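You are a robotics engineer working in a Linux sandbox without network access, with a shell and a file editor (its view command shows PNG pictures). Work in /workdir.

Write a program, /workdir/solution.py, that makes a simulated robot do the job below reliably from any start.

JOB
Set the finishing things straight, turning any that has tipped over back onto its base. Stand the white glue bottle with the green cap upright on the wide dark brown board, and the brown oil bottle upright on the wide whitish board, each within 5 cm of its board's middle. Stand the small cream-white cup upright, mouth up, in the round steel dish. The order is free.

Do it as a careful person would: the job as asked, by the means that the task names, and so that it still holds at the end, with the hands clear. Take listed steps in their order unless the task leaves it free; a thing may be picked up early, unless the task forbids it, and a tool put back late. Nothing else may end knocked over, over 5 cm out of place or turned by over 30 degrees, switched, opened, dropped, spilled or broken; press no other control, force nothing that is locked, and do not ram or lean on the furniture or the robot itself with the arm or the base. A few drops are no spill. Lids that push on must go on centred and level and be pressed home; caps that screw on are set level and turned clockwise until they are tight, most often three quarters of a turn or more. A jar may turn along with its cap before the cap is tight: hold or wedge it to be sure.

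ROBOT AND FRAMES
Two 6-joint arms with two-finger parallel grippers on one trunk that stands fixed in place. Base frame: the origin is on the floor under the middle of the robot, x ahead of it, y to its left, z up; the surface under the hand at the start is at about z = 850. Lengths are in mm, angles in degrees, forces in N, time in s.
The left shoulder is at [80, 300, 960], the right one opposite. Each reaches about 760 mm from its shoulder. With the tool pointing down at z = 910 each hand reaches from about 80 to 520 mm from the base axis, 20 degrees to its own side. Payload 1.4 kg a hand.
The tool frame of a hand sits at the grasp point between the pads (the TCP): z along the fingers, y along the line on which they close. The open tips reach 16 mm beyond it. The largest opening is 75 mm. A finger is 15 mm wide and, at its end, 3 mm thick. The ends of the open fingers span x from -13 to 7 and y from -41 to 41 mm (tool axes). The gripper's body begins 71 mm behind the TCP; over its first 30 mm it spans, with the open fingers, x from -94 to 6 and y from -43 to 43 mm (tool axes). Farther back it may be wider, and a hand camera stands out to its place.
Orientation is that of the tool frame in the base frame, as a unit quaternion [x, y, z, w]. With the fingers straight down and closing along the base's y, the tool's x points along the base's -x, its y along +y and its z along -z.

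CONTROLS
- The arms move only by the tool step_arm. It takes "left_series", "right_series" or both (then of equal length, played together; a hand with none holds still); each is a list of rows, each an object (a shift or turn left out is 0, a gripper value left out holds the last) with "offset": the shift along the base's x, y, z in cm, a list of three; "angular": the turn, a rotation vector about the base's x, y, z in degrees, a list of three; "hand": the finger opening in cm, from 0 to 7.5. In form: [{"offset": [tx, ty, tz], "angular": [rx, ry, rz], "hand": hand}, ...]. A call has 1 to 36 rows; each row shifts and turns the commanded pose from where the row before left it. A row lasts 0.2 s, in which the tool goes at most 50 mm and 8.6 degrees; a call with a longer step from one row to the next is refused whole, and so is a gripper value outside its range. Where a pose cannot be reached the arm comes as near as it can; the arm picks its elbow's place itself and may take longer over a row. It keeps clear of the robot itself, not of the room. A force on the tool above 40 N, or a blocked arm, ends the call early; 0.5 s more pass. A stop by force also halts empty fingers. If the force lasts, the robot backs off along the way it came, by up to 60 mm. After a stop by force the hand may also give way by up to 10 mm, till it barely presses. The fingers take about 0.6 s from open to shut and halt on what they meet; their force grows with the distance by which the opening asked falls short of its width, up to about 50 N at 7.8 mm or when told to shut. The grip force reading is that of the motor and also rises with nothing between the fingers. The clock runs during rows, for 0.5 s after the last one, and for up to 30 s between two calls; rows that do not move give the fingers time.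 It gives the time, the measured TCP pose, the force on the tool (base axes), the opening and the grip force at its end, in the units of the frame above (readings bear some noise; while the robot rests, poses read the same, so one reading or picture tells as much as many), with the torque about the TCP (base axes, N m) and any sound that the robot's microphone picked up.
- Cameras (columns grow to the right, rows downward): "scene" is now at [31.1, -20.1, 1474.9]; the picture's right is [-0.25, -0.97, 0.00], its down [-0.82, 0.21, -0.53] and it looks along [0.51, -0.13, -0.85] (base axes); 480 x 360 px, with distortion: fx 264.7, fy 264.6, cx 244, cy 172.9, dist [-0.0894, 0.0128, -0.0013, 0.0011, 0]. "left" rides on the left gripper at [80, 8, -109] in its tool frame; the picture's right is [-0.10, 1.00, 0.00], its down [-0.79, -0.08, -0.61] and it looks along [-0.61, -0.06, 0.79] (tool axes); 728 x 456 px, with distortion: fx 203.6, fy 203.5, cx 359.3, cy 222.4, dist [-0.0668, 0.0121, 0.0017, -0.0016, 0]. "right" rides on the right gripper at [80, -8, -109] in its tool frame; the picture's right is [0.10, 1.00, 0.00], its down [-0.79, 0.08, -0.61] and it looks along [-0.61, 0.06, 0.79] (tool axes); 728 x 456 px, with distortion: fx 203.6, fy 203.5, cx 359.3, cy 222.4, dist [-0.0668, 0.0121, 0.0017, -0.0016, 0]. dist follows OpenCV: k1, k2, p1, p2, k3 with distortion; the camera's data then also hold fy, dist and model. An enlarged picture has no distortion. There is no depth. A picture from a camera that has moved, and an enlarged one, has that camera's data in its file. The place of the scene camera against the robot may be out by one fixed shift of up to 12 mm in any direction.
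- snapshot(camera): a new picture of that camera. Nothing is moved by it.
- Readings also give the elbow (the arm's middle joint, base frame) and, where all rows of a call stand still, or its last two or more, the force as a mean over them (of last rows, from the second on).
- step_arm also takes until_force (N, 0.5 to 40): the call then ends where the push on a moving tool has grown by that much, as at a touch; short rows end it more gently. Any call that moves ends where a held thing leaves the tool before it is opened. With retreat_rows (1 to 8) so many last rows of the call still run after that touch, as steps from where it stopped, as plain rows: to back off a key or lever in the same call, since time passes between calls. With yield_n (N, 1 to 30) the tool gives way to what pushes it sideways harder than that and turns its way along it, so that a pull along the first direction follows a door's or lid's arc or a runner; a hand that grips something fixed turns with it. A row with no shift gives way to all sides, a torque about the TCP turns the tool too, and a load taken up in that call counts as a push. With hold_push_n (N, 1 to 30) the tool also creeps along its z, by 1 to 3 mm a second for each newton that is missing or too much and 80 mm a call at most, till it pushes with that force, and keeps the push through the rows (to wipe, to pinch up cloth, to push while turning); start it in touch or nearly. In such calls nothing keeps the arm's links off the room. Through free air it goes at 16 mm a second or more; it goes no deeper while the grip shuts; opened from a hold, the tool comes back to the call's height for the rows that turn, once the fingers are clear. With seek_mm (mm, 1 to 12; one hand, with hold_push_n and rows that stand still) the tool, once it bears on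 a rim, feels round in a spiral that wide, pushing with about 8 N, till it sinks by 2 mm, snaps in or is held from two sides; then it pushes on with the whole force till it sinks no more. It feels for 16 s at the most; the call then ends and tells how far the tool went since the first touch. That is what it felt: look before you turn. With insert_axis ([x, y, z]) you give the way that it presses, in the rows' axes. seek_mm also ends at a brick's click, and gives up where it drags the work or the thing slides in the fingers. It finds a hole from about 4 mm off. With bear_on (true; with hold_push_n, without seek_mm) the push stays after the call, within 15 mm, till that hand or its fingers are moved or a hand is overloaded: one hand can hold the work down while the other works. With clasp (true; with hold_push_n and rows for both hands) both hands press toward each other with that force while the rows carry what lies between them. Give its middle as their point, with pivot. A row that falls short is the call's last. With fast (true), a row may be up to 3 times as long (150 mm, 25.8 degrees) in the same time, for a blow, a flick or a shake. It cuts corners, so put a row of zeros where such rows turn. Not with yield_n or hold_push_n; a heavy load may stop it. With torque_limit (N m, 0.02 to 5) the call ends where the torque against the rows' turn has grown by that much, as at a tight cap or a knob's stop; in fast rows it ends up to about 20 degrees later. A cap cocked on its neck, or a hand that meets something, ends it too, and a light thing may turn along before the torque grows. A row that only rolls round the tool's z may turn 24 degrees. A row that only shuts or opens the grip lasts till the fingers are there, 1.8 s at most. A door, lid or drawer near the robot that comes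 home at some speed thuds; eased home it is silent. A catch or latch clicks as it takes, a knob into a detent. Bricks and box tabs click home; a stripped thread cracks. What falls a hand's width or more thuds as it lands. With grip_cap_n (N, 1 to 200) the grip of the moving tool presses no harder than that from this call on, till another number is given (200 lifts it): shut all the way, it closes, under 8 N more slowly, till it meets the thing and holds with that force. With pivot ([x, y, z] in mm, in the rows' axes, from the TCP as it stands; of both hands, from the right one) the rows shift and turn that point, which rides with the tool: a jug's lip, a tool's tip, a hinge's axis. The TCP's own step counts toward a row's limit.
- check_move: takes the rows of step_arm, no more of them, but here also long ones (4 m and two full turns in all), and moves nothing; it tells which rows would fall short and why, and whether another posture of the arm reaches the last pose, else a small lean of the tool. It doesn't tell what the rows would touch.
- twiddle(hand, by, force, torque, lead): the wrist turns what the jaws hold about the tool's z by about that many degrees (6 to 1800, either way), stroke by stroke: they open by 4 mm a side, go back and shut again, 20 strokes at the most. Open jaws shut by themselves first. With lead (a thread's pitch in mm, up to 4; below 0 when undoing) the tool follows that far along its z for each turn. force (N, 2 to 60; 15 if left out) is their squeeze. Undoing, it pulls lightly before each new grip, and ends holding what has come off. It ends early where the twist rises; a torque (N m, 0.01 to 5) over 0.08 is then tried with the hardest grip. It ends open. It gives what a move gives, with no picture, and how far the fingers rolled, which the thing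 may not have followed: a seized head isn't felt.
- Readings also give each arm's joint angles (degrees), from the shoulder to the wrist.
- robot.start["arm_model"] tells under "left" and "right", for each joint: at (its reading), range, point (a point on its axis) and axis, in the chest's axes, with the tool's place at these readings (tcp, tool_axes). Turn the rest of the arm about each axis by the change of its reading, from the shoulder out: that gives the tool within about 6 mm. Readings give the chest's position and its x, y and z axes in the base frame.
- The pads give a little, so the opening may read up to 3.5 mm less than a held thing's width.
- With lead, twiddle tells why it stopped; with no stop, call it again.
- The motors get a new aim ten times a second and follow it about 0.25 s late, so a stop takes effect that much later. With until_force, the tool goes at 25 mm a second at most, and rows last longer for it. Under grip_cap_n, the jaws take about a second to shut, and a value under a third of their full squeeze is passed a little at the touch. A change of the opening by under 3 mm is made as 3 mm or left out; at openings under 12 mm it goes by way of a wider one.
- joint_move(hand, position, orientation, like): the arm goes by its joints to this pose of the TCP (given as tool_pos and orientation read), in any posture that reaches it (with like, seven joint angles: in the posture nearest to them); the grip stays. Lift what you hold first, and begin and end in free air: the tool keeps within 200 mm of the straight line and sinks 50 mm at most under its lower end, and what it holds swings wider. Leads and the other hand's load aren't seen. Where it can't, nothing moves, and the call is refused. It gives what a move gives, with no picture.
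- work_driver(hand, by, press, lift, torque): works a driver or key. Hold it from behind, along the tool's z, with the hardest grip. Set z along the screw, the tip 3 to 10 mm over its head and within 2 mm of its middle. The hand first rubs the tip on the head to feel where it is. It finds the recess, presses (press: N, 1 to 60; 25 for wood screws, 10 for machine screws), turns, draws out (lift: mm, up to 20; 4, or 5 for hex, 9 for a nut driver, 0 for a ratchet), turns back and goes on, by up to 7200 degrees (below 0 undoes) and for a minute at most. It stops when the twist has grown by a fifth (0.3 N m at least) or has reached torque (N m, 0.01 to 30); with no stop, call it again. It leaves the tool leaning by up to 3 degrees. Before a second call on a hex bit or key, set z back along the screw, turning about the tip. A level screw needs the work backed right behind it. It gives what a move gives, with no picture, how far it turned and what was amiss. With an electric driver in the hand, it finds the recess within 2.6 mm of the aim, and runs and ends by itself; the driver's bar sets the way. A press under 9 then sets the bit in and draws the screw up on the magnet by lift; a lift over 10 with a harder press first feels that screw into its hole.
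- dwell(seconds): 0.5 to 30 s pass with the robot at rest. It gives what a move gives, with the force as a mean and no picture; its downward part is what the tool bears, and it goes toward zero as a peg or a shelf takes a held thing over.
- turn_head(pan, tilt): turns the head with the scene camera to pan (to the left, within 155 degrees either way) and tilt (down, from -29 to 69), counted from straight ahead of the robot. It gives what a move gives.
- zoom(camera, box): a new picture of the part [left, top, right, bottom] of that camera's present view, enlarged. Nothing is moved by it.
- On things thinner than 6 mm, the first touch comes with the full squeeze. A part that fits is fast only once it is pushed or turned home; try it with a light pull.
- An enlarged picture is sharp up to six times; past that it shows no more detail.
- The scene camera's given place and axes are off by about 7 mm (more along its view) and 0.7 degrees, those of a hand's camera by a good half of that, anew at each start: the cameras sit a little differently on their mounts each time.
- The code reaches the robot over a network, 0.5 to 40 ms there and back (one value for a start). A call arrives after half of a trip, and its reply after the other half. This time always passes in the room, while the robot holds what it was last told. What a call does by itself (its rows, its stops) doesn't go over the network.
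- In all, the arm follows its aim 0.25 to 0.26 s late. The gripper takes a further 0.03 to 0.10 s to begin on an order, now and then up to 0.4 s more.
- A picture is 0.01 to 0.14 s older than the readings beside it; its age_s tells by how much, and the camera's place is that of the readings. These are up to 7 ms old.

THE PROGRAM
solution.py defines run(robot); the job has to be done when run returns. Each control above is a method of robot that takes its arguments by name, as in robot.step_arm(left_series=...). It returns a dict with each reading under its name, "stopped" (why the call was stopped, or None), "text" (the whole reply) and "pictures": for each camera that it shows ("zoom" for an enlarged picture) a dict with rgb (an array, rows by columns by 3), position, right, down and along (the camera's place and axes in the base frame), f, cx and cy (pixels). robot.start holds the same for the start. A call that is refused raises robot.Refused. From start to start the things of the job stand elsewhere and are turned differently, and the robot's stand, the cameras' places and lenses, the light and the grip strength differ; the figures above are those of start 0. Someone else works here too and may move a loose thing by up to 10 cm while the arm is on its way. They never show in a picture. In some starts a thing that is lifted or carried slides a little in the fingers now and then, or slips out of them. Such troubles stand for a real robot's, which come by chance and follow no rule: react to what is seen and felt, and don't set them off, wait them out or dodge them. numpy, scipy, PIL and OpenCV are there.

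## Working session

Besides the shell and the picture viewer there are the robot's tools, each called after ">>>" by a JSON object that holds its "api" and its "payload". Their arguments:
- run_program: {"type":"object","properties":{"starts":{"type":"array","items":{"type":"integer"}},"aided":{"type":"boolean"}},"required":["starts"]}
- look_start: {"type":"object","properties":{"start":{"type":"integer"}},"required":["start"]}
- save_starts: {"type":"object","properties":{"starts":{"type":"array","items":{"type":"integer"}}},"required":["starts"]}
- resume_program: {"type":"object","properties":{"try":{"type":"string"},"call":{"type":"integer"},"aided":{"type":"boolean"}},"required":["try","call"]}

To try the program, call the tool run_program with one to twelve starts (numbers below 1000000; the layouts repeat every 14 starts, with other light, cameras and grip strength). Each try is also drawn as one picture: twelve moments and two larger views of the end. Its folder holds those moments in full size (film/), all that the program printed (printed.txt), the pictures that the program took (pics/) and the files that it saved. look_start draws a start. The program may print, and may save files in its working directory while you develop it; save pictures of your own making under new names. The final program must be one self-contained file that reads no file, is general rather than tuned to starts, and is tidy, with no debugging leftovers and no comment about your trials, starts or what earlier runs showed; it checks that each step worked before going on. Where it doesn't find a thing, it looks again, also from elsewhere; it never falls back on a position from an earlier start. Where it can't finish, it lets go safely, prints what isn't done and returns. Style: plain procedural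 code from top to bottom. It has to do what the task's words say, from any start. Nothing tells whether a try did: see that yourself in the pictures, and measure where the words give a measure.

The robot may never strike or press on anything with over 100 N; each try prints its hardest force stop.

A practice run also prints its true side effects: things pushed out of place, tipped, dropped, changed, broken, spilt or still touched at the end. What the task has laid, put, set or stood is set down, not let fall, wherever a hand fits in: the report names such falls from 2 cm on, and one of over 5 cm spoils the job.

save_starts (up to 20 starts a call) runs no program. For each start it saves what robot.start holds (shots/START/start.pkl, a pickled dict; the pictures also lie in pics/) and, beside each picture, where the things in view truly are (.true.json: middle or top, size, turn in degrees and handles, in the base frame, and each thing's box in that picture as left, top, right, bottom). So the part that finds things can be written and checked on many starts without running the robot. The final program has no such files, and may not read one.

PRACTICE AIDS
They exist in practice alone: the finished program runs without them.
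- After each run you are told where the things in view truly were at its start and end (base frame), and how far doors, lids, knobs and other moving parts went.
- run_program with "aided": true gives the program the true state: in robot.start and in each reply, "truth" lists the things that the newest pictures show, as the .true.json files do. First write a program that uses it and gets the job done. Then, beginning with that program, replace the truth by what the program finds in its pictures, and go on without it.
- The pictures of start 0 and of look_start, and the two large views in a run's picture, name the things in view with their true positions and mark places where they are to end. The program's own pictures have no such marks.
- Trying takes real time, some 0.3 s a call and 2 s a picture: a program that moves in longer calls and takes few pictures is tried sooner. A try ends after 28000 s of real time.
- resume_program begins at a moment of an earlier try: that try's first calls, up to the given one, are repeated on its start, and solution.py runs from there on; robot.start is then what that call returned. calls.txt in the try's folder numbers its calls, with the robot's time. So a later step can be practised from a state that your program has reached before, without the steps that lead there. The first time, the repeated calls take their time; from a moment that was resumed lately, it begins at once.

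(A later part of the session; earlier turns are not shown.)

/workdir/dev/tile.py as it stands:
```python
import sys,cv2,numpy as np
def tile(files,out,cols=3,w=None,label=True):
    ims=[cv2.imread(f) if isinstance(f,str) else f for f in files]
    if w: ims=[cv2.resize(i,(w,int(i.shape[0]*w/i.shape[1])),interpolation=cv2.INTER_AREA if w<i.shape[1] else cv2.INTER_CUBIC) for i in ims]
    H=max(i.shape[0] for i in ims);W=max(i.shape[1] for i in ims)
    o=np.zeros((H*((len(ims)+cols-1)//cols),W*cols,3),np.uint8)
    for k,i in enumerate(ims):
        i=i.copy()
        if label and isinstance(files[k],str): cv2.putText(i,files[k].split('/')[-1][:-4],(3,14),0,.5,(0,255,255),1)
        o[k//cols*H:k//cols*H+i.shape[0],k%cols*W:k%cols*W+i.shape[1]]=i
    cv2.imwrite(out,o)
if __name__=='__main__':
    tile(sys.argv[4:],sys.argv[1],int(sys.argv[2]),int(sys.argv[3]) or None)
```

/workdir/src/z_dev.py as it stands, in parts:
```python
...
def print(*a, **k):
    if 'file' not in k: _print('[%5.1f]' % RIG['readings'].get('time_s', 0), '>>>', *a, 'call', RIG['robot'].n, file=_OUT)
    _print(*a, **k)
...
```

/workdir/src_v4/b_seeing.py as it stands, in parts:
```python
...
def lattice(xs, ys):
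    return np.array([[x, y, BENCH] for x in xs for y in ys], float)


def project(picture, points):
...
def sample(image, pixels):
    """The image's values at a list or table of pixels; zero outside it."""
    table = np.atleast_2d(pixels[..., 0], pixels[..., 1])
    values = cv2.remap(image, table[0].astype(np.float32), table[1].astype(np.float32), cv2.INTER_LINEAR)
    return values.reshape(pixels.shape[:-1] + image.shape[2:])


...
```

>>> {"api": "run_program", "payload": {"starts": [85,86,87,88,89,90,91,92,93,94,96,98]}}

```text
start 85: the program ran to its end; ended at 317 s after 175 calls; force stops 0; side effects: none; picture: runs/016_start85/film.png
truly, at the start (base frame, mm): glue bottle middle [403.0, -228.0, 880.0], turned -10.0 degrees; walnut board middle [726.0, 75.0, 861.0], turned -98.0 degrees; oil bottle middle [564.0, 155.0, 944.0], turned -90.0 degrees; ash board middle [588.0, 295.0, 860.0], turned 167.0 degrees; oil dish middle [473.0, 27.0, 891.0], turned -85.0 degrees; spare dish top [563.0, -265.0, 864.0], turned 66.0 degrees; lid middle [389.0, -307.0, 880.0], turned -10.0 degrees; rubber stamp middle [515.0, 170.0, 889.0], turned -96.0 degrees; steel parts dish middle [563.0, -265.0, 871.0], turned 66.0 degrees; lid middle [564.0, 155.0, 1033.0], turned -90.0 degrees; tape measure middle [499.0, -106.0, 883.0], turned -94.0 degrees; duct tape middle [567.0, 40.0, 874.0], turned -90.0 degrees; oak rail middle [500.0, 620.0, 865.0], turned -90.0 degrees; middle bench drawer middle [579.0, 75.0, 695.0], slid to 0.0 (shut 0.0, open 360.0); right dowel middle [720.0, 510.0, 898.0], slid to 0.0 (shut 0.0, open 14.0); right bench drawer middle [579.0, -515.0, 695.0], slid to 0.0 (shut 0.0, open 360.0)
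truly, at the end (base frame, mm): glue bottle middle [708.0, 55.0, 956.0], turned -174.0 degrees; walnut board middle [726.0, 75.0, 861.0], turned -98.0 degrees; oil bottle middle [588.0, 291.0, 964.0], turned -74.0 degrees; ash board middle [588.0, 295.0, 860.0], turned 167.0 degrees; oil dish middle [566.0, -266.0, 887.0], turned -148.0 degrees; spare dish top [563.0, -265.0, 864.0], turned 66.0 degrees; vice screw bar middle [285.0, -800.0, 896.0], turned to 0.0 degrees (shut 0.0, open 200.0); oak rail middle [500.0, 620.0, 865.0], turned -90.0 degrees; vice jaw middle [360.0, -800.0, 920.0], slid to 0.0 (shut 0.0, open 80.0); ash offcut middle [415.0, 740.0, 862.0], turned -60.0 degrees; walnut offcut middle [480.0, 770.0, 862.0], turned -90.0 degrees; lid middle [588.0, 291.0, 1053.0], turned -74.0 degrees; steel parts dish middle [563.0, -265.0, 871.0], turned 66.0 degrees; oak stick middle [620.0, -630.0, 862.0], turned 0.0 degrees; wood shaving middle [640.0, -450.0, 852.0], turned -128.0 degrees; wood shaving middle [650.0, -520.0, 853.0], turned 8.0 degrees
truly, parts that move: middle bench drawer slides from 0 (shut) to 360 (open) mm: 0 at the start, 0 to 0 on the way, 0 at the end; right dowel slides from 0 (shut) to 14 (open) mm: 0 at the start, 0 to 0 on the way, 0 at the end; right bench drawer slides from 0 (shut) to 360 (open) mm: 0 at the start, 0 to 0 on the way, 0 at the end; vice screw bar turns from 0 (shut) to 200 (open) degrees: 0 at the start, 0 to 0 on the way, 0 at the end; vice jaw slides from 0 (shut) to 80 (open) mm: 0 at the start, 0 to 0 on the way, 0 at the end
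Both bottles and the cup stand upright on their places.

start 86: the program ran to its end; ended at 326 s after 197 calls; force stops 0; side effects: none; picture: runs/016_start86/film.png
truly, at the start (base frame, mm): glue bottle middle [491.0, -253.0, 879.0], turned -1.0 degrees; walnut board middle [769.0, -6.0, 861.0], turned -17.0 degrees; oil bottle middle [564.0, 155.0, 944.0], turned -90.0 degrees; ash board middle [695.0, 219.0, 860.0], turned 88.0 degrees; oil dish middle [473.0, 27.0, 891.0], turned -85.0 degrees; spare dish top [633.0, -257.0, 864.0], turned -79.0 degrees; lid middle [488.0, -332.0, 878.0], turned -1.0 degrees; rubber stamp middle [515.0, 170.0, 889.0], turned -96.0 degrees; tape measure middle [500.0, -110.0, 883.0], turned -90.0 degrees; steel parts dish middle [633.0, -257.0, 871.0], turned -79.0 degrees; lid middle [564.0, 155.0, 1033.0], turned -90.0 degrees; duct tape middle [567.0, 40.0, 874.0], turned -90.0 degrees; oak rail middle [500.0, 620.0, 865.0], turned -90.0 degrees; wood shaving middle [650.0, -520.0, 853.0], turned 8.0 degrees; right bench drawer middle [579.0, -515.0, 695.0], slid to 0.0 (shut 0.0, open 360.0); middle bench drawer middle [579.0, 75.0, 695.0], slid to 0.0 (shut 0.0, open 360.0)
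truly, at the end (base frame, mm): glue bottle middle [747.0, -16.0, 956.0], turned 38.0 degrees; walnut board middle [769.0, -6.0, 861.0], turned -17.0 degrees; oil bottle middle [694.0, 207.0, 964.0], turned -79.0 degrees; ash board middle [695.0, 219.0, 860.0], turned 88.0 degrees; oil dish middle [633.0, -258.0, 887.0], turned -173.0 degrees; spare dish top [633.0, -257.0, 864.0], turned -79.0 degrees; oak rail middle [500.0, 620.0, 865.0], turned -90.0 degrees; ash offcut middle [415.0, 740.0, 862.0], turned -60.0 degrees; vice screw bar middle [285.0, -800.0, 896.0], turned to 0.0 degrees (shut 0.0, open 200.0); vice jaw middle [360.0, -800.0, 920.0], slid to 0.0 (shut 0.0, open 80.0); walnut offcut middle [480.0, 770.0, 862.0], turned -90.0 degrees; wood shaving middle [640.0, -450.0, 852.0], turned -128.0 degrees; oak stick middle [620.0, -630.0, 862.0], turned 0.0 degrees; wood shaving middle [650.0, -520.0, 853.0], turned 8.0 degrees; rubber stamp middle [514.0, 171.0, 889.0], turned -97.0 degrees
truly, parts that move: right bench drawer slides from 0 (shut) to 360 (open) mm: 0 at the start, 0 to 0 on the way, 0 at the end; middle bench drawer slides from 0 (shut) to 360 (open) mm: 0 at the start, 0 to 0 on the way, 0 at the end; right dowel slides from 0 (shut) to 14 (open) mm: 0 at the start, 0 to 0 on the way, 0 at the end; vice screw bar turns from 0 (shut) to 200 (open) degrees: 0 at the start, 0 to 0 on the way, 0 at the end; vice jaw slides from 0 (shut) to 80 (open) mm: 0 at the start, 0 to 0 on the way, 0 at the end
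Both bottles and the cup stand upright on their places.

start 87: the program ran to its end; ended at 109 s after 66 calls; force stops 0; side effects: none; picture: runs/016_start87/film.png
truly, at the start (base frame, mm): glue bottle middle [491.0, -253.0, 879.0], turned -1.0 degrees; walnut board middle [700.0, 10.0, 861.0], turned -82.0 degrees; oil bottle middle [564.0, 155.0, 944.0], turned -90.0 degrees; ash board middle [700.0, 280.0, 860.0], turned -96.0 degrees; oil dish middle [473.0, 27.0, 891.0], turned -85.0 degrees; spare dish top [631.0, -278.0, 864.0], turned -168.0 degrees; lid middle [488.0, -332.0, 878.0], turned -1.0 degrees; rubber stamp middle [515.0, 170.0, 889.0], turned -96.0 degrees; tape measure middle [500.0, -110.0, 883.0], turned -90.0 degrees; steel parts dish middle [631.0, -278.0, 871.0], turned -168.0 degrees; lid middle [564.0, 155.0, 1033.0], turned -90.0 degrees; duct tape middle [567.0, 40.0, 874.0], turned -90.0 degrees; oak rail middle [500.0, 620.0, 865.0], turned -90.0 degrees; wood shaving middle [650.0, -520.0, 853.0], turned 8.0 degrees; right bench drawer middle [579.0, -515.0, 695.0], slid to 0.0 (shut 0.0, open 360.0); middle bench drawer middle [579.0, 75.0, 695.0], slid to 0.0 (shut 0.0, open 360.0)
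truly, at the end (base frame, mm): glue bottle middle [491.0, -253.0, 879.0], turned -1.0 degrees; walnut board middle [700.0, 10.0, 861.0], turned -82.0 degrees; oil bottle middle [564.0, 155.0, 944.0], turned -90.0 degrees; ash board middle [700.0, 280.0, 860.0], turned -96.0 degrees; oil dish middle [473.0, 27.0, 891.0], turned -85.0 degrees; spare dish top [631.0, -278.0, 864.0], turned -168.0 degrees; lid middle [488.0, -332.0, 878.0], turned -1.0 degrees; oak rail middle [500.0, 620.0, 865.0], turned -90.0 degrees; vice screw bar middle [285.0, -800.0, 896.0], turned to 0.0 degrees (shut 0.0, open 200.0); ash offcut middle [415.0, 740.0, 862.0], turned -60.0 degrees; vice jaw middle [360.0, -800.0, 920.0], slid to 0.0 (shut 0.0, open 80.0); walnut offcut middle [480.0, 770.0, 862.0], turned -90.0 degrees; oak stick middle [620.0, -630.0, 862.0], turned 0.0 degrees; wood shaving middle [640.0, -450.0, 852.0], turned -128.0 degrees; wood shaving middle [650.0, -520.0, 853.0], turned 8.0 degrees; rubber stamp middle [515.0, 170.0, 889.0], turned -96.0 degrees
truly, parts that move: right bench drawer slides from 0 (shut) to 360 (open) mm: 0 at the start, 0 to 0 on the way, 0 at the end; middle bench drawer slides from 0 (shut) to 360 (open) mm: 0 at the start, 0 to 0 on the way, 0 at the end; vice screw bar turns from 0 (shut) to 200 (open) degrees: 0 at the start, 0 to 0 on the way, 0 at the end; vice jaw slides from 0 (shut) to 80 (open) mm: 0 at the start, 0 to 0 on the way, 0 at the end; right dowel slides from 0 (shut) to 14 (open) mm: 0 at the start, 0 to 0 on the way, 0 at the end
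Not done: the oil bottle does not stand on the pale board.
Not done: the glue bottle does not stand on the dark board.
Not done: the cup does not stand on the steel dish.

start 88: the program ran to its end; ended at 342 s after 194 calls; force stops 0; side effects: none; picture: runs/016_start88/film.png
truly, at the start (base frame, mm): glue bottle middle [441.0, -253.0, 879.0], turned -1.0 degrees; walnut board middle [650.0, 10.0, 861.0], turned -82.0 degrees; oil bottle middle [514.0, 155.0, 944.0], turned -90.0 degrees; ash board middle [646.0, 303.0, 860.0], turned 90.0 degrees; oil dish middle [423.0, 27.0, 891.0], turned -85.0 degrees; spare dish top [572.0, -327.0, 864.0], turned 157.0 degrees; lid middle [438.0, -332.0, 878.0], turned -1.0 degrees; rubber stamp middle [465.0, 170.0, 889.0], turned -96.0 degrees; lid middle [514.0, 155.0, 1033.0], turned -90.0 degrees; tape measure middle [450.0, -110.0, 883.0], turned -90.0 degrees; steel parts dish middle [572.0, -327.0, 871.0], turned 157.0 degrees; duct tape middle [517.0, 40.0, 874.0], turned -90.0 degrees; middle bench drawer middle [529.0, 75.0, 695.0], slid to 0.0 (shut 0.0, open 360.0); oak rail middle [450.0, 620.0, 865.0], turned -90.0 degrees; right dowel middle [670.0, 510.0, 898.0], slid to 0.0 (shut 0.0, open 14.0); right bench drawer middle [529.0, -515.0, 695.0], slid to 0.0 (shut 0.0, open 360.0)
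truly, at the end (base frame, mm): glue bottle middle [654.0, 15.0, 956.0], turned 59.0 degrees; walnut board middle [650.0, 10.0, 861.0], turned -82.0 degrees; oil bottle middle [643.0, 305.0, 964.0], turned -72.0 degrees; ash board middle [646.0, 303.0, 860.0], turned 90.0 degrees; oil dish middle [573.0, -327.0, 887.0], turned -180.0 degrees; spare dish top [572.0, -327.0, 864.0], turned 157.0 degrees; oak rail middle [450.0, 620.0, 865.0], turned -90.0 degrees; ash offcut middle [365.0, 740.0, 862.0], turned -60.0 degrees; vice jaw middle [310.0, -800.0, 920.0], slid to 0.0 (shut 0.0, open 80.0); vice screw bar middle [235.0, -800.0, 896.0], turned to 0.0 degrees (shut 0.0, open 200.0); walnut offcut middle [430.0, 770.0, 862.0], turned -90.0 degrees; wood shaving middle [590.0, -450.0, 852.0], turned -128.0 degrees; oak stick middle [570.0, -630.0, 862.0], turned 0.0 degrees; wood shaving middle [600.0, -520.0, 853.0], turned 8.0 degrees; steel parts dish middle [572.0, -327.0, 871.0], turned 157.0 degrees; walnut stick middle [570.0, -705.0, 862.0], turned 5.0 degrees
truly, parts that move: middle bench drawer slides from 0 (shut) to 360 (open) mm: 0 at the start, 0 to 0 on the way, 0 at the end; right dowel slides from 0 (shut) to 14 (open) mm: 0 at the start, 0 to 0 on the way, 0 at the end; right bench drawer slides from 0 (shut) to 360 (open) mm: 0 at the start, 0 to 0 on the way, 0 at the end; vice jaw slides from 0 (shut) to 80 (open) mm: 0 at the start, 0 to 0 on the way, 0 at the end; vice screw bar turns from 0 (shut) to 200 (open) degrees: 0 at the start, 0 to 0 on the way, 0 at the end
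Both bottles and the cup stand upright on their places.

start 89: the program ran to its end; ended at 328 s after 184 calls; force stops 0; side effects: none; picture: runs/016_start89/film.png
truly, at the start (base frame, mm): glue bottle middle [346.0, -210.0, 880.0], turned -9.0 degrees; walnut board middle [650.0, 10.0, 861.0], turned -82.0 degrees; oil bottle middle [514.0, 155.0, 944.0], turned -90.0 degrees; ash board middle [555.0, 364.0, 860.0], turned 4.0 degrees; oil dish middle [423.0, 27.0, 891.0], turned -85.0 degrees; spare dish top [517.0, -256.0, 864.0], turned 9.0 degrees; lid middle [333.0, -288.0, 880.0], turned -9.0 degrees; steel parts dish middle [517.0, -256.0, 871.0], turned 9.0 degrees; rubber stamp middle [465.0, 170.0, 889.0], turned -96.0 degrees; tape measure middle [450.0, -110.0, 883.0], turned -90.0 degrees; lid middle [514.0, 155.0, 1033.0], turned -90.0 degrees; duct tape middle [517.0, 40.0, 874.0], turned -90.0 degrees; wood shaving middle [600.0, -520.0, 853.0], turned 8.0 degrees; right bench drawer middle [529.0, -515.0, 695.0], slid to 0.0 (shut 0.0, open 360.0); wood shaving middle [650.0, -490.0, 854.0], turned -146.0 degrees; middle bench drawer middle [529.0, 75.0, 695.0], slid to 0.0 (shut 0.0, open 360.0)
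truly, at the end (base frame, mm): glue bottle middle [658.0, 16.0, 956.0], turned -146.0 degrees; walnut board middle [650.0, 10.0, 861.0], turned -82.0 degrees; oil bottle middle [559.0, 364.0, 964.0], turned -60.0 degrees; ash board middle [555.0, 364.0, 860.0], turned 4.0 degrees; oil dish middle [520.0, -255.0, 887.0], turned -163.0 degrees; spare dish top [517.0, -256.0, 864.0], turned 9.0 degrees; oak rail middle [450.0, 620.0, 865.0], turned -90.0 degrees; ash offcut middle [365.0, 740.0, 862.0], turned -60.0 degrees; vice jaw middle [310.0, -800.0, 920.0], slid to 0.0 (shut 0.0, open 80.0); vice screw bar middle [235.0, -800.0, 896.0], turned to 0.0 degrees (shut 0.0, open 200.0); lid middle [559.0, 364.0, 1053.0], turned -60.0 degrees; walnut offcut middle [430.0, 770.0, 862.0], turned -90.0 degrees; wood shaving middle [590.0, -450.0, 852.0], turned -128.0 degrees; oak stick middle [570.0, -630.0, 862.0], turned 0.0 degrees; steel parts dish middle [517.0, -256.0, 871.0], turned 9.0 degrees; wood shaving middle [600.0, -520.0, 853.0], turned 8.0 degrees
truly, parts that move: right bench drawer slides from 0 (shut) to 360 (open) mm: 0 at the start, 0 to 0 on the way, 0 at the end; middle bench drawer slides from 0 (shut) to 360 (open) mm: 0 at the start, 0 to 0 on the way, 0 at the end; right dowel slides from 0 (shut) to 14 (open) mm: 0 at the start, 0 to 0 on the way, 0 at the end; vice screw bar turns from 0 (shut) to 200 (open) degrees: 0 at the start, 0 to 0 on the way, 0 at the end; vice jaw slides from 0 (shut) to 80 (open) mm: 0 at the start, 0 to 0 on the way, 0 at the end; left dowel slides from 0 (shut) to 14 (open) mm: 0 at the start, 0 to 0 on the way, 0 at the end
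Both bottles and the cup stand upright on their places.

start 90: the program ran to its end; ended at 496 s after 272 calls; force stops 0; side effects: none; picture: runs/016_start90/film.png
truly, at the start (base frame, mm): glue bottle middle [541.0, -303.0, 879.0], turned -1.0 degrees; walnut board middle [757.0, -33.0, 861.0], turned -83.0 degrees; oil bottle middle [614.0, 105.0, 944.0], turned -90.0 degrees; ash board middle [687.0, 249.0, 860.0], turned -14.0 degrees; oil dish middle [523.0, -23.0, 891.0], turned -85.0 degrees; spare dish top [690.0, -296.0, 864.0], turned -23.0 degrees; rubber stamp middle [565.0, 120.0, 889.0], turned -96.0 degrees; lid middle [538.0, -382.0, 878.0], turned -1.0 degrees; oak rail middle [550.0, 570.0, 865.0], turned -90.0 degrees; lid middle [614.0, 105.0, 1033.0], turned -90.0 degrees; vice jaw middle [410.0, -850.0, 920.0], slid to 0.0 (shut 0.0, open 80.0); right bench drawer middle [629.0, -565.0, 695.0], slid to 0.0 (shut 0.0, open 360.0); oak stick middle [670.0, -680.0, 862.0], turned 0.0 degrees; duct tape middle [617.0, -10.0, 874.0], turned -90.0 degrees; right dowel middle [770.0, 460.0, 898.0], slid to 0.0 (shut 0.0, open 14.0); middle bench drawer middle [629.0, 25.0, 695.0], slid to 0.0 (shut 0.0, open 360.0)
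truly, at the end (base frame, mm): glue bottle middle [746.0, -36.0, 956.0], turned 23.0 degrees; walnut board middle [757.0, -33.0, 861.0], turned -83.0 degrees; oil bottle middle [688.0, 243.0, 964.0], turned -79.0 degrees; ash board middle [687.0, 249.0, 860.0], turned -14.0 degrees; oil dish middle [687.0, -294.0, 887.0], turned 149.0 degrees; spare dish top [690.0, -296.0, 864.0], turned -23.0 degrees; ash offcut middle [465.0, 690.0, 862.0], turned -60.0 degrees; oak rail middle [550.0, 570.0, 865.0], turned -90.0 degrees; vice screw bar middle [335.0, -850.0, 896.0], turned to 0.0 degrees (shut 0.0, open 200.0); walnut offcut middle [530.0, 720.0, 862.0], turned -90.0 degrees; vice jaw middle [410.0, -850.0, 920.0], slid to 0.0 (shut 0.0, open 80.0)
truly, parts that move: vice jaw slides from 0 (shut) to 80 (open) mm: 0 at the start, 0 to 0 on the way, 0 at the end; right bench drawer slides from 0 (shut) to 360 (open) mm: 0 at the start, 0 to 0 on the way, 0 at the end; right dowel slides from 0 (shut) to 14 (open) mm: 0 at the start, 0 to 0 on the way, 0 at the end; middle bench drawer slides from 0 (shut) to 360 (open) mm: 0 at the start, 0 to 0 on the way, 0 at the end; left bench drawer slides from 0 (shut) to 360 (open) mm: 0 at the start, 0 to 0 on the way, 0 at the end; vice screw bar turns from 0 (shut) to 200 (open) degrees: 0 at the start, 0 to 0 on the way, 0 at the end
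Trouble: the right hand's camera doesn't see the cup
Both bottles and the cup stand upright on their places.

start 91: the program ran to its end; ended at 377 s after 217 calls; force stops 0; side effects: none; picture: runs/016_start91/film.png
truly, at the start (base frame, mm): glue bottle middle [491.0, -253.0, 879.0], turned -1.0 degrees; walnut board middle [714.0, 8.0, 861.0], turned -91.0 degrees; oil bottle middle [564.0, 155.0, 944.0], turned -90.0 degrees; ash board middle [696.0, 321.0, 860.0], turned 95.0 degrees; oil dish middle [473.0, 27.0, 891.0], turned -85.0 degrees; spare dish top [600.0, -285.0, 864.0], turned 124.0 degrees; lid middle [488.0, -332.0, 878.0], turned -1.0 degrees; rubber stamp middle [515.0, 170.0, 889.0], turned -96.0 degrees; steel parts dish middle [600.0, -285.0, 871.0], turned 124.0 degrees; tape measure middle [500.0, -110.0, 883.0], turned -90.0 degrees; lid middle [564.0, 155.0, 1033.0], turned -90.0 degrees; duct tape middle [567.0, 40.0, 874.0], turned -90.0 degrees; oak rail middle [500.0, 620.0, 865.0], turned -90.0 degrees; wood shaving middle [650.0, -520.0, 853.0], turned 8.0 degrees; right bench drawer middle [579.0, -515.0, 695.0], slid to 0.0 (shut 0.0, open 360.0); middle bench drawer middle [579.0, 75.0, 695.0], slid to 0.0 (shut 0.0, open 360.0)
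truly, at the end (base frame, mm): glue bottle middle [716.0, 16.0, 956.0], turned 38.0 degrees; walnut board middle [714.0, 8.0, 861.0], turned -91.0 degrees; oil bottle middle [695.0, 311.0, 964.0], turned -74.0 degrees; ash board middle [696.0, 321.0, 860.0], turned 95.0 degrees; oil dish middle [602.0, -286.0, 887.0], turned -138.0 degrees; spare dish top [600.0, -285.0, 864.0], turned 124.0 degrees; vice screw bar middle [285.0, -800.0, 896.0], turned to 0.0 degrees (shut 0.0, open 200.0); oak rail middle [500.0, 620.0, 865.0], turned -90.0 degrees; vice jaw middle [360.0, -800.0, 920.0], slid to 0.0 (shut 0.0, open 80.0); ash offcut middle [415.0, 740.0, 862.0], turned -60.0 degrees; walnut offcut middle [480.0, 770.0, 862.0], turned -90.0 degrees; oak stick middle [620.0, -630.0, 862.0], turned 0.0 degrees; wood shaving middle [640.0, -450.0, 852.0], turned -128.0 degrees; wood shaving middle [650.0, -520.0, 853.0], turned 8.0 degrees; rubber stamp middle [514.0, 170.0, 889.0], turned -97.0 degrees; steel parts dish middle [600.0, -285.0, 871.0], turned 124.0 degrees
truly, parts that move: right bench drawer slides from 0 (shut) to 360 (open) mm: 0 at the start, 0 to 0 on the way, 0 at the end; middle bench drawer slides from 0 (shut) to 360 (open) mm: 0 at the start, 0 to 0 on the way, 0 at the end; vice screw bar turns from 0 (shut) to 200 (open) degrees: 0 at the start, 0 to 0 on the way, 0 at the end; vice jaw slides from 0 (shut) to 80 (open) mm: 0 at the start, 0 to 0 on the way, 0 at the end; right dowel slides from 0 (shut) to 14 (open) mm: 0 at the start, 0 to 0 on the way, 0 at the end
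Trouble: the left arm was stopped: stopped in row 6 (left hand): the held thing left the tool; the commanded pose is now the measured one
Both bottles and the cup stand upright on their places.

start 92: the program ran to its end; ended at 312 s after 174 calls; force stops 0; side effects: none; picture: runs/016_start92/film.png
truly, at the start (base frame, mm): glue bottle middle [491.0, -253.0, 879.0], turned -1.0 degrees; walnut board middle [700.0, 10.0, 861.0], turned -82.0 degrees; oil bottle middle [564.0, 155.0, 944.0], turned -90.0 degrees; ash board middle [674.0, 273.0, 860.0], turned 87.0 degrees; oil dish middle [473.0, 27.0, 891.0], turned -85.0 degrees; spare dish top [617.0, -261.0, 864.0], turned 117.0 degrees; lid middle [488.0, -332.0, 878.0], turned -1.0 degrees; rubber stamp middle [515.0, 170.0, 889.0], turned -96.0 degrees; tape measure middle [500.0, -110.0, 883.0], turned -90.0 degrees; steel parts dish middle [617.0, -261.0, 871.0], turned 117.0 degrees; lid middle [564.0, 155.0, 1033.0], turned -90.0 degrees; duct tape middle [567.0, 40.0, 874.0], turned -90.0 degrees; wood shaving middle [650.0, -520.0, 853.0], turned 8.0 degrees; oak rail middle [500.0, 620.0, 865.0], turned -90.0 degrees; right bench drawer middle [579.0, -515.0, 695.0], slid to 0.0 (shut 0.0, open 360.0); middle bench drawer middle [579.0, 75.0, 695.0], slid to 0.0 (shut 0.0, open 360.0)
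truly, at the end (base frame, mm): glue bottle middle [708.0, 8.0, 956.0], turned 53.0 degrees; walnut board middle [700.0, 10.0, 861.0], turned -82.0 degrees; oil bottle middle [676.0, 271.0, 964.0], turned -80.0 degrees; ash board middle [674.0, 273.0, 860.0], turned 87.0 degrees; oil dish middle [615.0, -263.0, 887.0], turned -168.0 degrees; spare dish top [617.0, -261.0, 864.0], turned 117.0 degrees; oak rail middle [500.0, 620.0, 865.0], turned -90.0 degrees; vice screw bar middle [285.0, -800.0, 896.0], turned to 0.0 degrees (shut 0.0, open 200.0); ash offcut middle [415.0, 740.0, 862.0], turned -60.0 degrees; vice jaw middle [360.0, -800.0, 920.0], slid to 0.0 (shut 0.0, open 80.0); walnut offcut middle [480.0, 770.0, 862.0], turned -90.0 degrees; oak stick middle [620.0, -630.0, 862.0], turned 0.0 degrees; wood shaving middle [640.0, -450.0, 852.0], turned -128.0 degrees; wood shaving middle [650.0, -520.0, 853.0], turned 8.0 degrees
truly, parts that move: right bench drawer slides from 0 (shut) to 360 (open) mm: 0 at the start, 0 to 0 on the way, 0 at the end; middle bench drawer slides from 0 (shut) to 360 (open) mm: 0 at the start, 0 to 0 on the way, 0 at the end; right dowel slides from 0 (shut) to 14 (open) mm: 0 at the start, 0 to 0 on the way, 0 at the end; vice screw bar turns from 0 (shut) to 200 (open) degrees: 0 at the start, 0 to 0 on the way, 0 at the end; vice jaw slides from 0 (shut) to 80 (open) mm: 0 at the start, 0 to 0 on the way, 0 at the end
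Both bottles and the cup stand upright on their places.

start 93: the program ran to its end; ended at 319 s after 179 calls; force stops 0; side effects: none; picture: runs/016_start93/film.png
truly, at the start (base frame, mm): glue bottle middle [541.0, -303.0, 879.0], turned -1.0 degrees; walnut board middle [742.0, -60.0, 861.0], turned -90.0 degrees; oil bottle middle [614.0, 105.0, 944.0], turned -90.0 degrees; ash board middle [746.0, 255.0, 860.0], turned 86.0 degrees; oil dish middle [523.0, -23.0, 891.0], turned -85.0 degrees; spare dish top [669.0, -339.0, 864.0], turned -61.0 degrees; rubber stamp middle [565.0, 120.0, 889.0], turned -96.0 degrees; lid middle [538.0, -382.0, 878.0], turned -1.0 degrees; oak rail middle [550.0, 570.0, 865.0], turned -90.0 degrees; vice screw bar middle [335.0, -850.0, 896.0], turned to 0.0 degrees (shut 0.0, open 200.0); vice jaw middle [410.0, -850.0, 920.0], slid to 0.0 (shut 0.0, open 80.0); lid middle [614.0, 105.0, 1033.0], turned -90.0 degrees; right bench drawer middle [629.0, -565.0, 695.0], slid to 0.0 (shut 0.0, open 360.0); oak stick middle [670.0, -680.0, 862.0], turned 0.0 degrees; duct tape middle [617.0, -10.0, 874.0], turned -90.0 degrees; ash offcut middle [465.0, 690.0, 862.0], turned -60.0 degrees
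truly, at the end (base frame, mm): glue bottle middle [741.0, -50.0, 956.0], turned 52.0 degrees; walnut board middle [742.0, -60.0, 861.0], turned -90.0 degrees; oil bottle middle [747.0, 256.0, 964.0], turned -74.0 degrees; ash board middle [746.0, 255.0, 860.0], turned 86.0 degrees; oil dish middle [663.0, -339.0, 887.0], turned -177.0 degrees; spare dish top [669.0, -339.0, 864.0], turned -61.0 degrees; ash offcut middle [465.0, 690.0, 862.0], turned -60.0 degrees; oak rail middle [550.0, 570.0, 865.0], turned -90.0 degrees; vice screw bar middle [335.0, -850.0, 896.0], turned to 0.0 degrees (shut 0.0, open 200.0); walnut offcut middle [530.0, 720.0, 862.0], turned -90.0 degrees; vice jaw middle [410.0, -850.0, 920.0], slid to 0.0 (shut 0.0, open 80.0)
truly, parts that move: vice screw bar turns from 0 (shut) to 200 (open) degrees: 0 at the start, 0 to 0 on the way, 0 at the end; vice jaw slides from 0 (shut) to 80 (open) mm: 0 at the start, 0 to 0 on the way, 0 at the end; right bench drawer slides from 0 (shut) to 360 (open) mm: 0 at the start, 0 to 0 on the way, 0 at the end; right dowel slides from 0 (shut) to 14 (open) mm: 0 at the start, 0 to 0 on the way, 0 at the end; middle bench drawer slides from 0 (shut) to 360 (open) mm: 0 at the start, 0 to 0 on the way, 0 at the end; left bench drawer slides from 0 (shut) to 360 (open) mm: 0 at the start, 0 to 0 on the way, 0 at the end
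Both bottles and the cup stand upright on their places.

start 94: the program ran to its end; ended at 320 s after 190 calls; force stops 0; side effects: none; picture: runs/016_start94/film.png
truly, at the start (base frame, mm): glue bottle middle [441.0, -303.0, 879.0], turned -1.0 degrees; walnut board middle [725.0, -98.0, 861.0], turned -177.0 degrees; oil bottle middle [514.0, 105.0, 944.0], turned -90.0 degrees; ash board middle [560.0, 234.0, 860.0], turned 6.0 degrees; oil dish middle [423.0, -23.0, 891.0], turned -85.0 degrees; spare dish top [564.0, -344.0, 864.0], turned -158.0 degrees; rubber stamp middle [465.0, 120.0, 889.0], turned -96.0 degrees; lid middle [438.0, -382.0, 878.0], turned -1.0 degrees; lid middle [514.0, 105.0, 1033.0], turned -90.0 degrees; oak rail middle [450.0, 570.0, 865.0], turned -90.0 degrees; right bench drawer middle [529.0, -565.0, 695.0], slid to 0.0 (shut 0.0, open 360.0); oak stick middle [570.0, -680.0, 862.0], turned 0.0 degrees; right dowel middle [670.0, 460.0, 898.0], slid to 0.0 (shut 0.0, open 14.0); steel parts dish middle [564.0, -344.0, 871.0], turned -158.0 degrees; duct tape middle [517.0, -10.0, 874.0], turned -90.0 degrees; walnut stick middle [570.0, -755.0, 862.0], turned 5.0 degrees
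truly, at the end (base frame, mm): glue bottle middle [732.0, -85.0, 956.0], turned 29.0 degrees; walnut board middle [725.0, -98.0, 861.0], turned -177.0 degrees; oil bottle middle [563.0, 229.0, 964.0], turned -80.0 degrees; ash board middle [560.0, 234.0, 860.0], turned 6.0 degrees; oil dish middle [566.0, -345.0, 887.0], turned -176.0 degrees; spare dish top [564.0, -344.0, 864.0], turned -158.0 degrees; oak rail middle [450.0, 570.0, 865.0], turned -90.0 degrees; ash offcut middle [365.0, 690.0, 862.0], turned -60.0 degrees; walnut offcut middle [430.0, 720.0, 862.0], turned -90.0 degrees; vice jaw middle [310.0, -850.0, 920.0], slid to 0.0 (shut 0.0, open 80.0); vice screw bar middle [235.0, -850.0, 896.0], turned to 0.0 degrees (shut 0.0, open 200.0); wood shaving middle [590.0, -500.0, 852.0], turned -128.0 degrees; steel parts dish middle [564.0, -344.0, 871.0], turned -158.0 degrees; wood shaving middle [600.0, -570.0, 853.0], turned 8.0 degrees; oak stick middle [570.0, -680.0, 862.0], turned 0.0 degrees; tape measure middle [450.0, -160.0, 883.0], turned -90.0 degrees
truly, parts that move: right bench drawer slides from 0 (shut) to 360 (open) mm: 0 at the start, 0 to 0 on the way, 0 at the end; right dowel slides from 0 (shut) to 14 (open) mm: 0 at the start, 0 to 0 on the way, 0 at the end; middle bench drawer slides from 0 (shut) to 360 (open) mm: 0 at the start, 0 to 0 on the way, 0 at the end; vice screw bar turns from 0 (shut) to 200 (open) degrees: 0 at the start, 0 to 0 on the way, 0 at the end; vice jaw slides from 0 (shut) to 80 (open) mm: 0 at the start, 0 to 0 on the way, 0 at the end; left bench drawer slides from 0 (shut) to 360 (open) mm: 0 at the start, 0 to 0 on the way, 0 at the end
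Both bottles and the cup stand upright on their places.

start 96: the program ran to its end; ended at 432 s after 235 calls; force stops 0; side effects: none; picture: runs/016_start96/film.png
truly, at the start (base frame, mm): glue bottle middle [441.0, -303.0, 879.0], turned -1.0 degrees; walnut board middle [661.0, -37.0, 861.0], turned 91.0 degrees; oil bottle middle [514.0, 105.0, 944.0], turned -90.0 degrees; ash board middle [620.0, 224.0, 860.0], turned 90.0 degrees; oil dish middle [423.0, -23.0, 891.0], turned -85.0 degrees; spare dish top [549.0, -390.0, 864.0], turned 87.0 degrees; rubber stamp middle [465.0, 120.0, 889.0], turned -96.0 degrees; lid middle [438.0, -382.0, 878.0], turned -1.0 degrees; lid middle [514.0, 105.0, 1033.0], turned -90.0 degrees; oak rail middle [450.0, 570.0, 865.0], turned -90.0 degrees; steel parts dish middle [549.0, -390.0, 871.0], turned 87.0 degrees; right bench drawer middle [529.0, -565.0, 695.0], slid to 0.0 (shut 0.0, open 360.0); oak stick middle [570.0, -680.0, 862.0], turned 0.0 degrees; vice jaw middle [310.0, -850.0, 920.0], slid to 0.0 (shut 0.0, open 80.0); right dowel middle [670.0, 460.0, 898.0], slid to 0.0 (shut 0.0, open 14.0); walnut stick middle [570.0, -755.0, 862.0], turned 5.0 degrees
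truly, at the end (base frame, mm): glue bottle middle [671.0, -38.0, 956.0], turned 45.0 degrees; walnut board middle [661.0, -37.0, 861.0], turned 91.0 degrees; oil bottle middle [629.0, 222.0, 964.0], turned -72.0 degrees; ash board middle [620.0, 224.0, 860.0], turned 90.0 degrees; oil dish middle [550.0, -392.0, 887.0], turned -156.0 degrees; spare dish top [549.0, -390.0, 864.0], turned 86.0 degrees; oak rail middle [450.0, 570.0, 865.0], turned -90.0 degrees; ash offcut middle [365.0, 690.0, 862.0], turned -60.0 degrees; walnut offcut middle [430.0, 720.0, 862.0], turned -90.0 degrees; steel parts dish middle [549.0, -390.0, 871.0], turned 86.0 degrees; vice jaw middle [310.0, -850.0, 920.0], slid to 0.0 (shut 0.0, open 80.0); wood shaving middle [590.0, -500.0, 852.0], turned -128.0 degrees; vice screw bar middle [235.0, -850.0, 896.0], turned to 0.0 degrees (shut 0.0, open 200.0); wood shaving middle [600.0, -570.0, 853.0], turned 8.0 degrees; oak stick middle [570.0, -680.0, 862.0], turned 0.0 degrees; tape measure middle [450.0, -160.0, 883.0], turned -90.0 degrees
truly, parts that move: right bench drawer slides from 0 (shut) to 360 (open) mm: 0 at the start, 0 to 0 on the way, 0 at the end; vice jaw slides from 0 (shut) to 80 (open) mm: 0 at the start, 0 to 0 on the way, 0 at the end; right dowel slides from 0 (shut) to 14 (open) mm: 0 at the start, 0 to 0 on the way, 0 at the end; middle bench drawer slides from 0 (shut) to 360 (open) mm: 0 at the start, 0 to 0 on the way, 0 at the end; vice screw bar turns from 0 (shut) to 200 (open) degrees: 0 at the start, 0 to 0 on the way, 0 at the end; left bench drawer slides from 0 (shut) to 360 (open) mm: 0 at the start, 0 to 0 on the way, 0 at the end
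Both bottles and the cup stand upright on their places.

start 98: the program ran to its end; ended at 323 s after 184 calls; force stops 0; side effects: none; picture: runs/016_start98/film.png
truly, at the start (base frame, mm): glue bottle middle [347.0, -272.0, 880.0], turned -17.0 degrees; walnut board middle [714.0, -91.0, 861.0], turned 179.0 degrees; oil bottle middle [514.0, 105.0, 944.0], turned -90.0 degrees; ash board middle [596.0, 229.0, 860.0], turned -5.0 degrees; oil dish middle [423.0, -23.0, 891.0], turned -85.0 degrees; lid middle [323.0, -348.0, 880.0], turned -17.0 degrees; steel parts dish middle [513.0, -377.0, 871.0], turned 128.0 degrees; tape measure middle [450.0, -160.0, 883.0], turned -90.0 degrees; rubber stamp middle [465.0, 120.0, 889.0], turned -96.0 degrees; oak rail middle [450.0, 570.0, 865.0], turned -90.0 degrees; lid middle [514.0, 105.0, 1033.0], turned -90.0 degrees; wood shaving middle [590.0, -500.0, 852.0], turned -128.0 degrees; duct tape middle [517.0, -10.0, 874.0], turned -90.0 degrees; right dowel middle [670.0, 460.0, 898.0], slid to 0.0 (shut 0.0, open 14.0); glue brush middle [720.0, -280.0, 857.0], turned -90.0 degrees; wood shaving middle [600.0, -570.0, 853.0], turned 8.0 degrees
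truly, at the end (base frame, mm): glue bottle middle [698.0, -91.0, 956.0], turned -175.0 degrees; walnut board middle [714.0, -91.0, 861.0], turned 179.0 degrees; oil bottle middle [601.0, 226.0, 964.0], turned -79.0 degrees; ash board middle [596.0, 229.0, 860.0], turned -5.0 degrees; oil dish middle [516.0, -379.0, 887.0], turned -168.0 degrees; spare dish top [513.0, -377.0, 864.0], turned 128.0 degrees; oak rail middle [450.0, 570.0, 865.0], turned -90.0 degrees; ash offcut middle [365.0, 690.0, 862.0], turned -60.0 degrees; steel parts dish middle [513.0, -377.0, 871.0], turned 128.0 degrees; walnut offcut middle [430.0, 720.0, 862.0], turned -90.0 degrees; vice jaw middle [310.0, -850.0, 920.0], slid to 0.0 (shut 0.0, open 80.0); vice screw bar middle [235.0, -850.0, 896.0], turned to 0.0 degrees (shut 0.0, open 200.0); wood shaving middle [590.0, -500.0, 852.0], turned -128.0 degrees; wood shaving middle [600.0, -570.0, 853.0], turned 8.0 degrees; oak stick middle [570.0, -680.0, 862.0], turned 0.0 degrees; tape measure middle [450.0, -160.0, 883.0], turned -90.0 degrees
truly, parts that move: right dowel slides from 0 (shut) to 14 (open) mm: 0 at the start, 0 to 0 on the way, 0 at the end; middle bench drawer slides from 0 (shut) to 360 (open) mm: 0 at the start, 0 to 0 on the way, 0 at the end; vice jaw slides from 0 (shut) to 80 (open) mm: 0 at the start, 0 to 0 on the way, 0 at the end; vice screw bar turns from 0 (shut) to 200 (open) degrees: 0 at the start, 0 to 0 on the way, 0 at the end; right bench drawer slides from 0 (shut) to 360 (open) mm: 0 at the start, 0 to 0 on the way, 0 at the end
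Both bottles and the cup stand upright on their places.
```

```bash
cd /workdir; ls runs/016_start87/pics | grep png | sed 's/.png//' | tr '\n' ' '; python - <<'E'
import cv2,numpy as np,json,glob,os
fs=sorted(glob.glob('runs/016_start87/pics/*.png'))[2:22]
ims=[]
for f in fs:
    im=cv2.resize(cv2.imread(f),(360,270)); cv2.putText(im,os.path.basename(f)[:-4],(5,22),0,0.7,(0,255,255),2); ims.append(im)
cv2.imwrite('dev/t.png',np.vstack([np.hstack(ims[i:i+5]) for i in range(0,20,5)]))
E
```

```text
000_left 000_right 000_scene 005_right 010_left 012_scene 013_zoom 014_zoom 015_zoom 016_zoom 017_zoom 018_zoom 020_zoom 021_zoom 022_zoom 023_zoom 026_scene 027_zoom 028_zoom 030_zoom 031_zoom 032_zoom 033_zoom 035_scene 037_scene 038_zoom 039_zoom 041_zoom 042_zoom 044_scene 046_scene 047_zoom 048_zoom 050_zoom 051_zoom 052_zoom 053_zoom 055_scene 057_scene 058_zoom 059_zoom 061_zoom 062_zoom 063_zoom 064_zoom 066_scene 069_right 075_left 
```

View /workdir/dev/t.png

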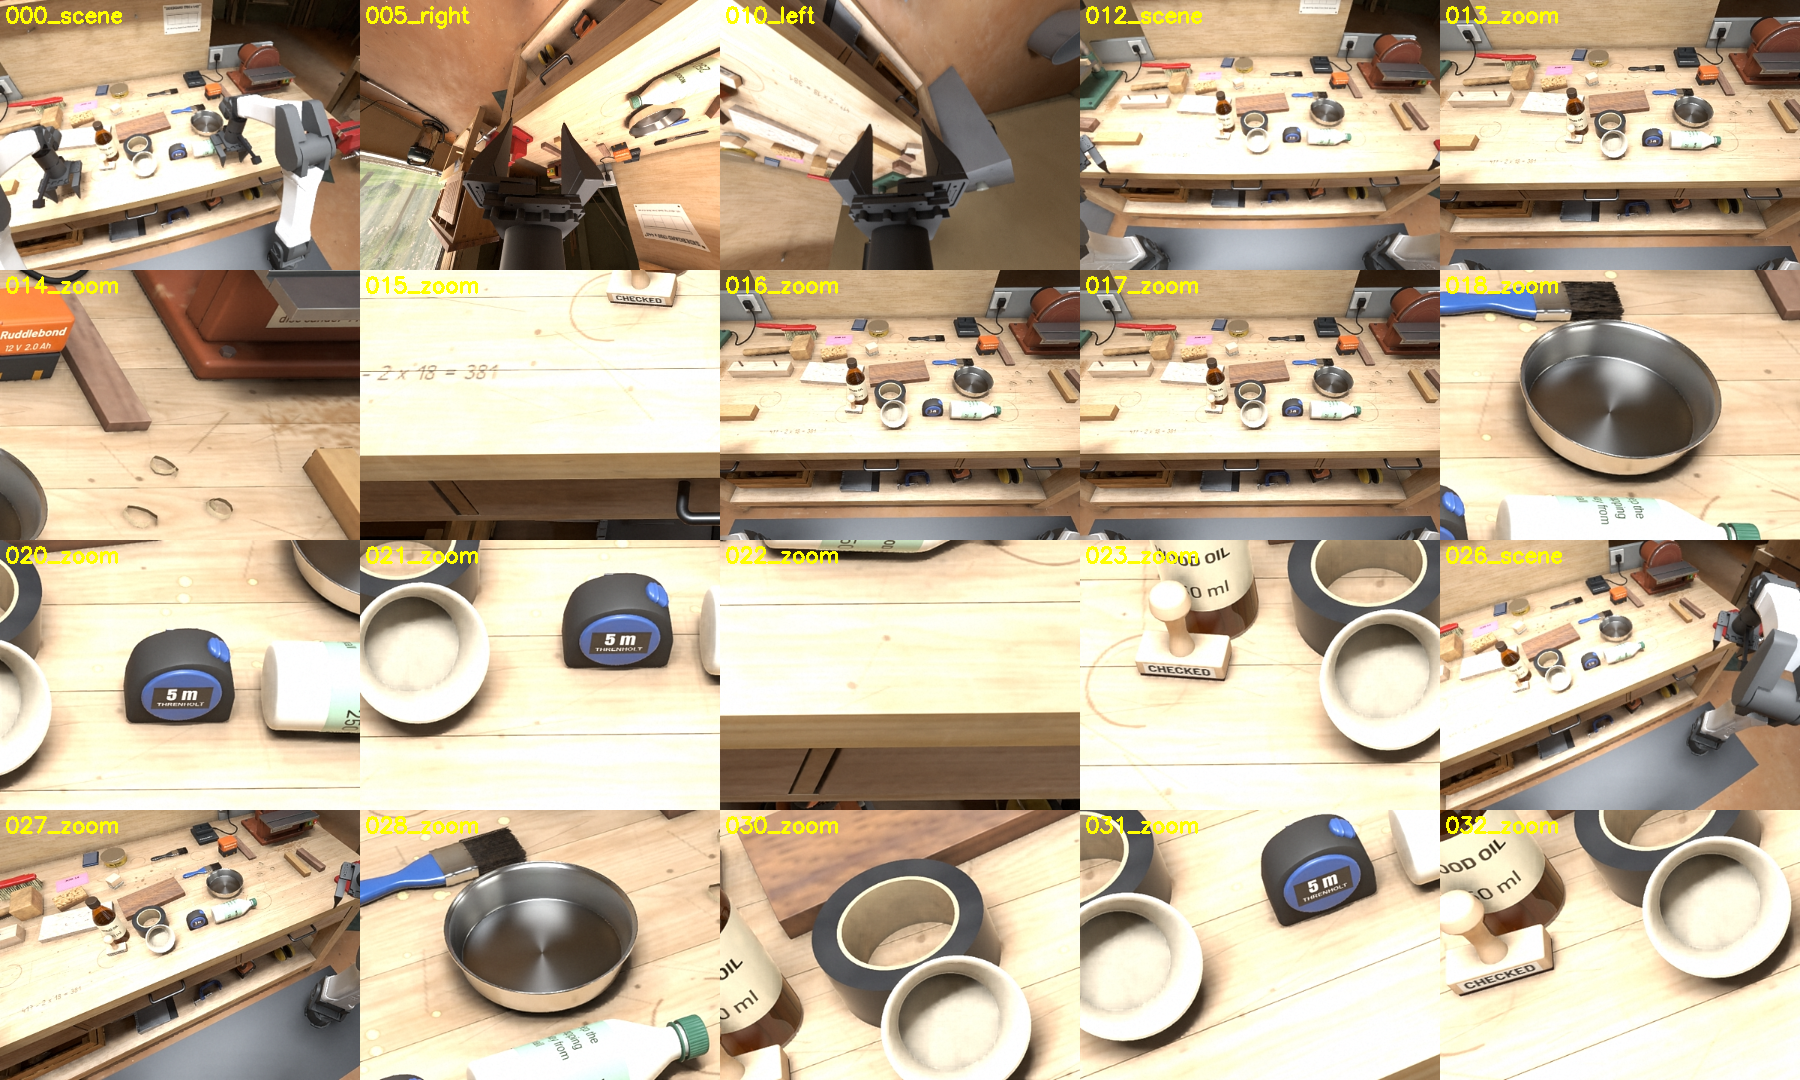

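>>> {"api": "save_starts", "payload": {"starts": [87,1000,1001,1002,1003,1004,1006,1008,1009,1010,1011,1012,1013,1014,1015,1016,1017,1018,1020,1022]}}

```text
shots/87: start.pkl, pics/000_scene.true.json, pics/000_right.true.json, pics/000_left.true.json
shots/1000: start.pkl, pics/000_scene.true.json, pics/000_right.true.json, pics/000_left.true.json
shots/1001: start.pkl, pics/000_scene.true.json, pics/000_right.true.json, pics/000_left.true.json
shots/1002: start.pkl, pics/000_scene.true.json, pics/000_right.true.json, pics/000_left.true.json
shots/1003: start.pkl, pics/000_scene.true.json, pics/000_right.true.json, pics/000_left.true.json
shots/1004: start.pkl, pics/000_scene.true.json, pics/000_right.true.json, pics/000_left.true.json
shots/1006: start.pkl, pics/000_scene.true.json, pics/000_right.true.json, pics/000_left.true.json
shots/1008: start.pkl, pics/000_scene.true.json, pics/000_right.true.json, pics/000_left.true.json
shots/1009: start.pkl, pics/000_scene.true.json, pics/000_right.true.json, pics/000_left.true.json
shots/1010: start.pkl, pics/000_scene.true.json, pics/000_right.true.json, pics/000_left.true.json
shots/1011: start.pkl, pics/000_scene.true.json, pics/000_right.true.json, pics/000_left.true.json
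shots/1012: start.pkl, pics/000_scene.true.json, pics/000_right.true.json, pics/000_left.true.json
shots/1013: start.pkl, pics/000_scene.true.json, pics/000_right.true.json, pics/000_left.true.json
shots/1014: start.pkl, pics/000_scene.true.json, pics/000_right.true.json, pics/000_left.true.json
shots/1015: start.pkl, pics/000_scene.true.json, pics/000_right.true.json, pics/000_left.true.json
shots/1016: start.pkl, pics/000_scene.true.json, pics/000_right.true.json, pics/000_left.true.json
shots/1017: start.pkl, pics/000_scene.true.json, pics/000_right.true.json, pics/000_left.true.json
shots/1018: start.pkl, pics/000_scene.true.json, pics/000_right.true.json, pics/000_left.true.json
shots/1020: start.pkl, pics/000_scene.true.json, pics/000_right.true.json, pics/000_left.true.json
shots/1022: start.pkl, pics/000_scene.true.json, pics/000_right.true.json, pics/000_left.true.json
```

```bash
cd /workdir; export OMP_NUM_THREADS=1; cat > dev/v1.py <<'E'
exec(open('/workdir/dev/lib.py').read())
def load(f):
    j=json.load(open(f[:-4]+'.json')); p={k:(np.array(v) if isinstance(v,list) else v) for k,v in j.items()}
    p['rgb']=cv2.imread(f)[:,:,::-1].copy(); return p
if __name__=='__main__':
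  rows={}
  for f in glob.glob('/workdir/runs/*/pics/000_scene.png')+glob.glob('/workdir/shots/*/pics/000_scene.png'):
    d=f.split('/')[3]; s=int(d.split('start')[-1])
    if s in rows: continue
    try: p=load(f)
    except Exception as e: continue
    v=sample(p['rgb'],project(p,lattice(range(380,800,8),range(-400,400,8)))).astype(float); v=v[v.sum(1)>0]
    rows[s]=(np.median(v,0),(v[:,0]>250).mean(),(v[:,1]>250).mean())
  print(len(rows))
  L=sorted(rows.items(),key=lambda r:r[1][0][1])
  for s,r in L[:8]+L[-14:]: print(s,r[0],'%.2f %.2f'%r[1:])
  M=np.array([r[0] for _,r in L]); print(np.percentile(M[:,0]/M[:,1],[0,5,50,95,100]).round(2).tolist(),np.percentile(M[:,1]/M[:,2],[0,5,50,95,100]).round(2).tolist())
E
ls shots/0 shots/0/pics; python dev/v1.py
```

```text
shots/0:
pics
start.pkl

shots/0/pics:
000_left.json
000_left.png
000_left.true.json
000_right.json
000_right.png
000_right.true.json
000_scene.json
000_scene.png
000_scene.true.json
96
10 [148. 119.  89.] 0.00 0.00
79 [145. 123. 100.] 0.00 0.00
84 [144. 123.  98.] 0.00 0.00
1020 [131. 123. 107.] 0.00 0.00
1012 [149. 123.  93.] 0.00 0.00
80 [145. 126. 107.] 0.00 0.00
94 [145. 129. 111.] 0.00 0.00
1 [149. 131. 109.] 0.00 0.00
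38 [211. 194. 172.] 0.13 0.08
44 [214. 194. 169.] 0.00 0.00
77 [214. 196. 169.] 0.18 0.11
3 [226. 196. 155.] 0.35 0.14
64 [214. 197. 173.] 0.07 0.02
37 [239. 202. 162.] 0.41 0.11
9 [233. 205. 174.] 0.38 0.07
1014 [222. 206. 182.] 0.01 0.01
85 [233. 211. 175.] 0.39 0.19
58 [237.5 217.  183. ] 0.37 0.23
50 [233. 218. 184.] 0.00 0.00
20 [250. 219. 179.] 0.50 0.26
18 [240. 220. 187.] 0.45 0.29
87 [253. 237. 202.] 0.52 0.44
[1.03, 1.07, 1.14, 1.2, 1.25] [1.12, 1.14, 1.2, 1.29, 1.36]
```

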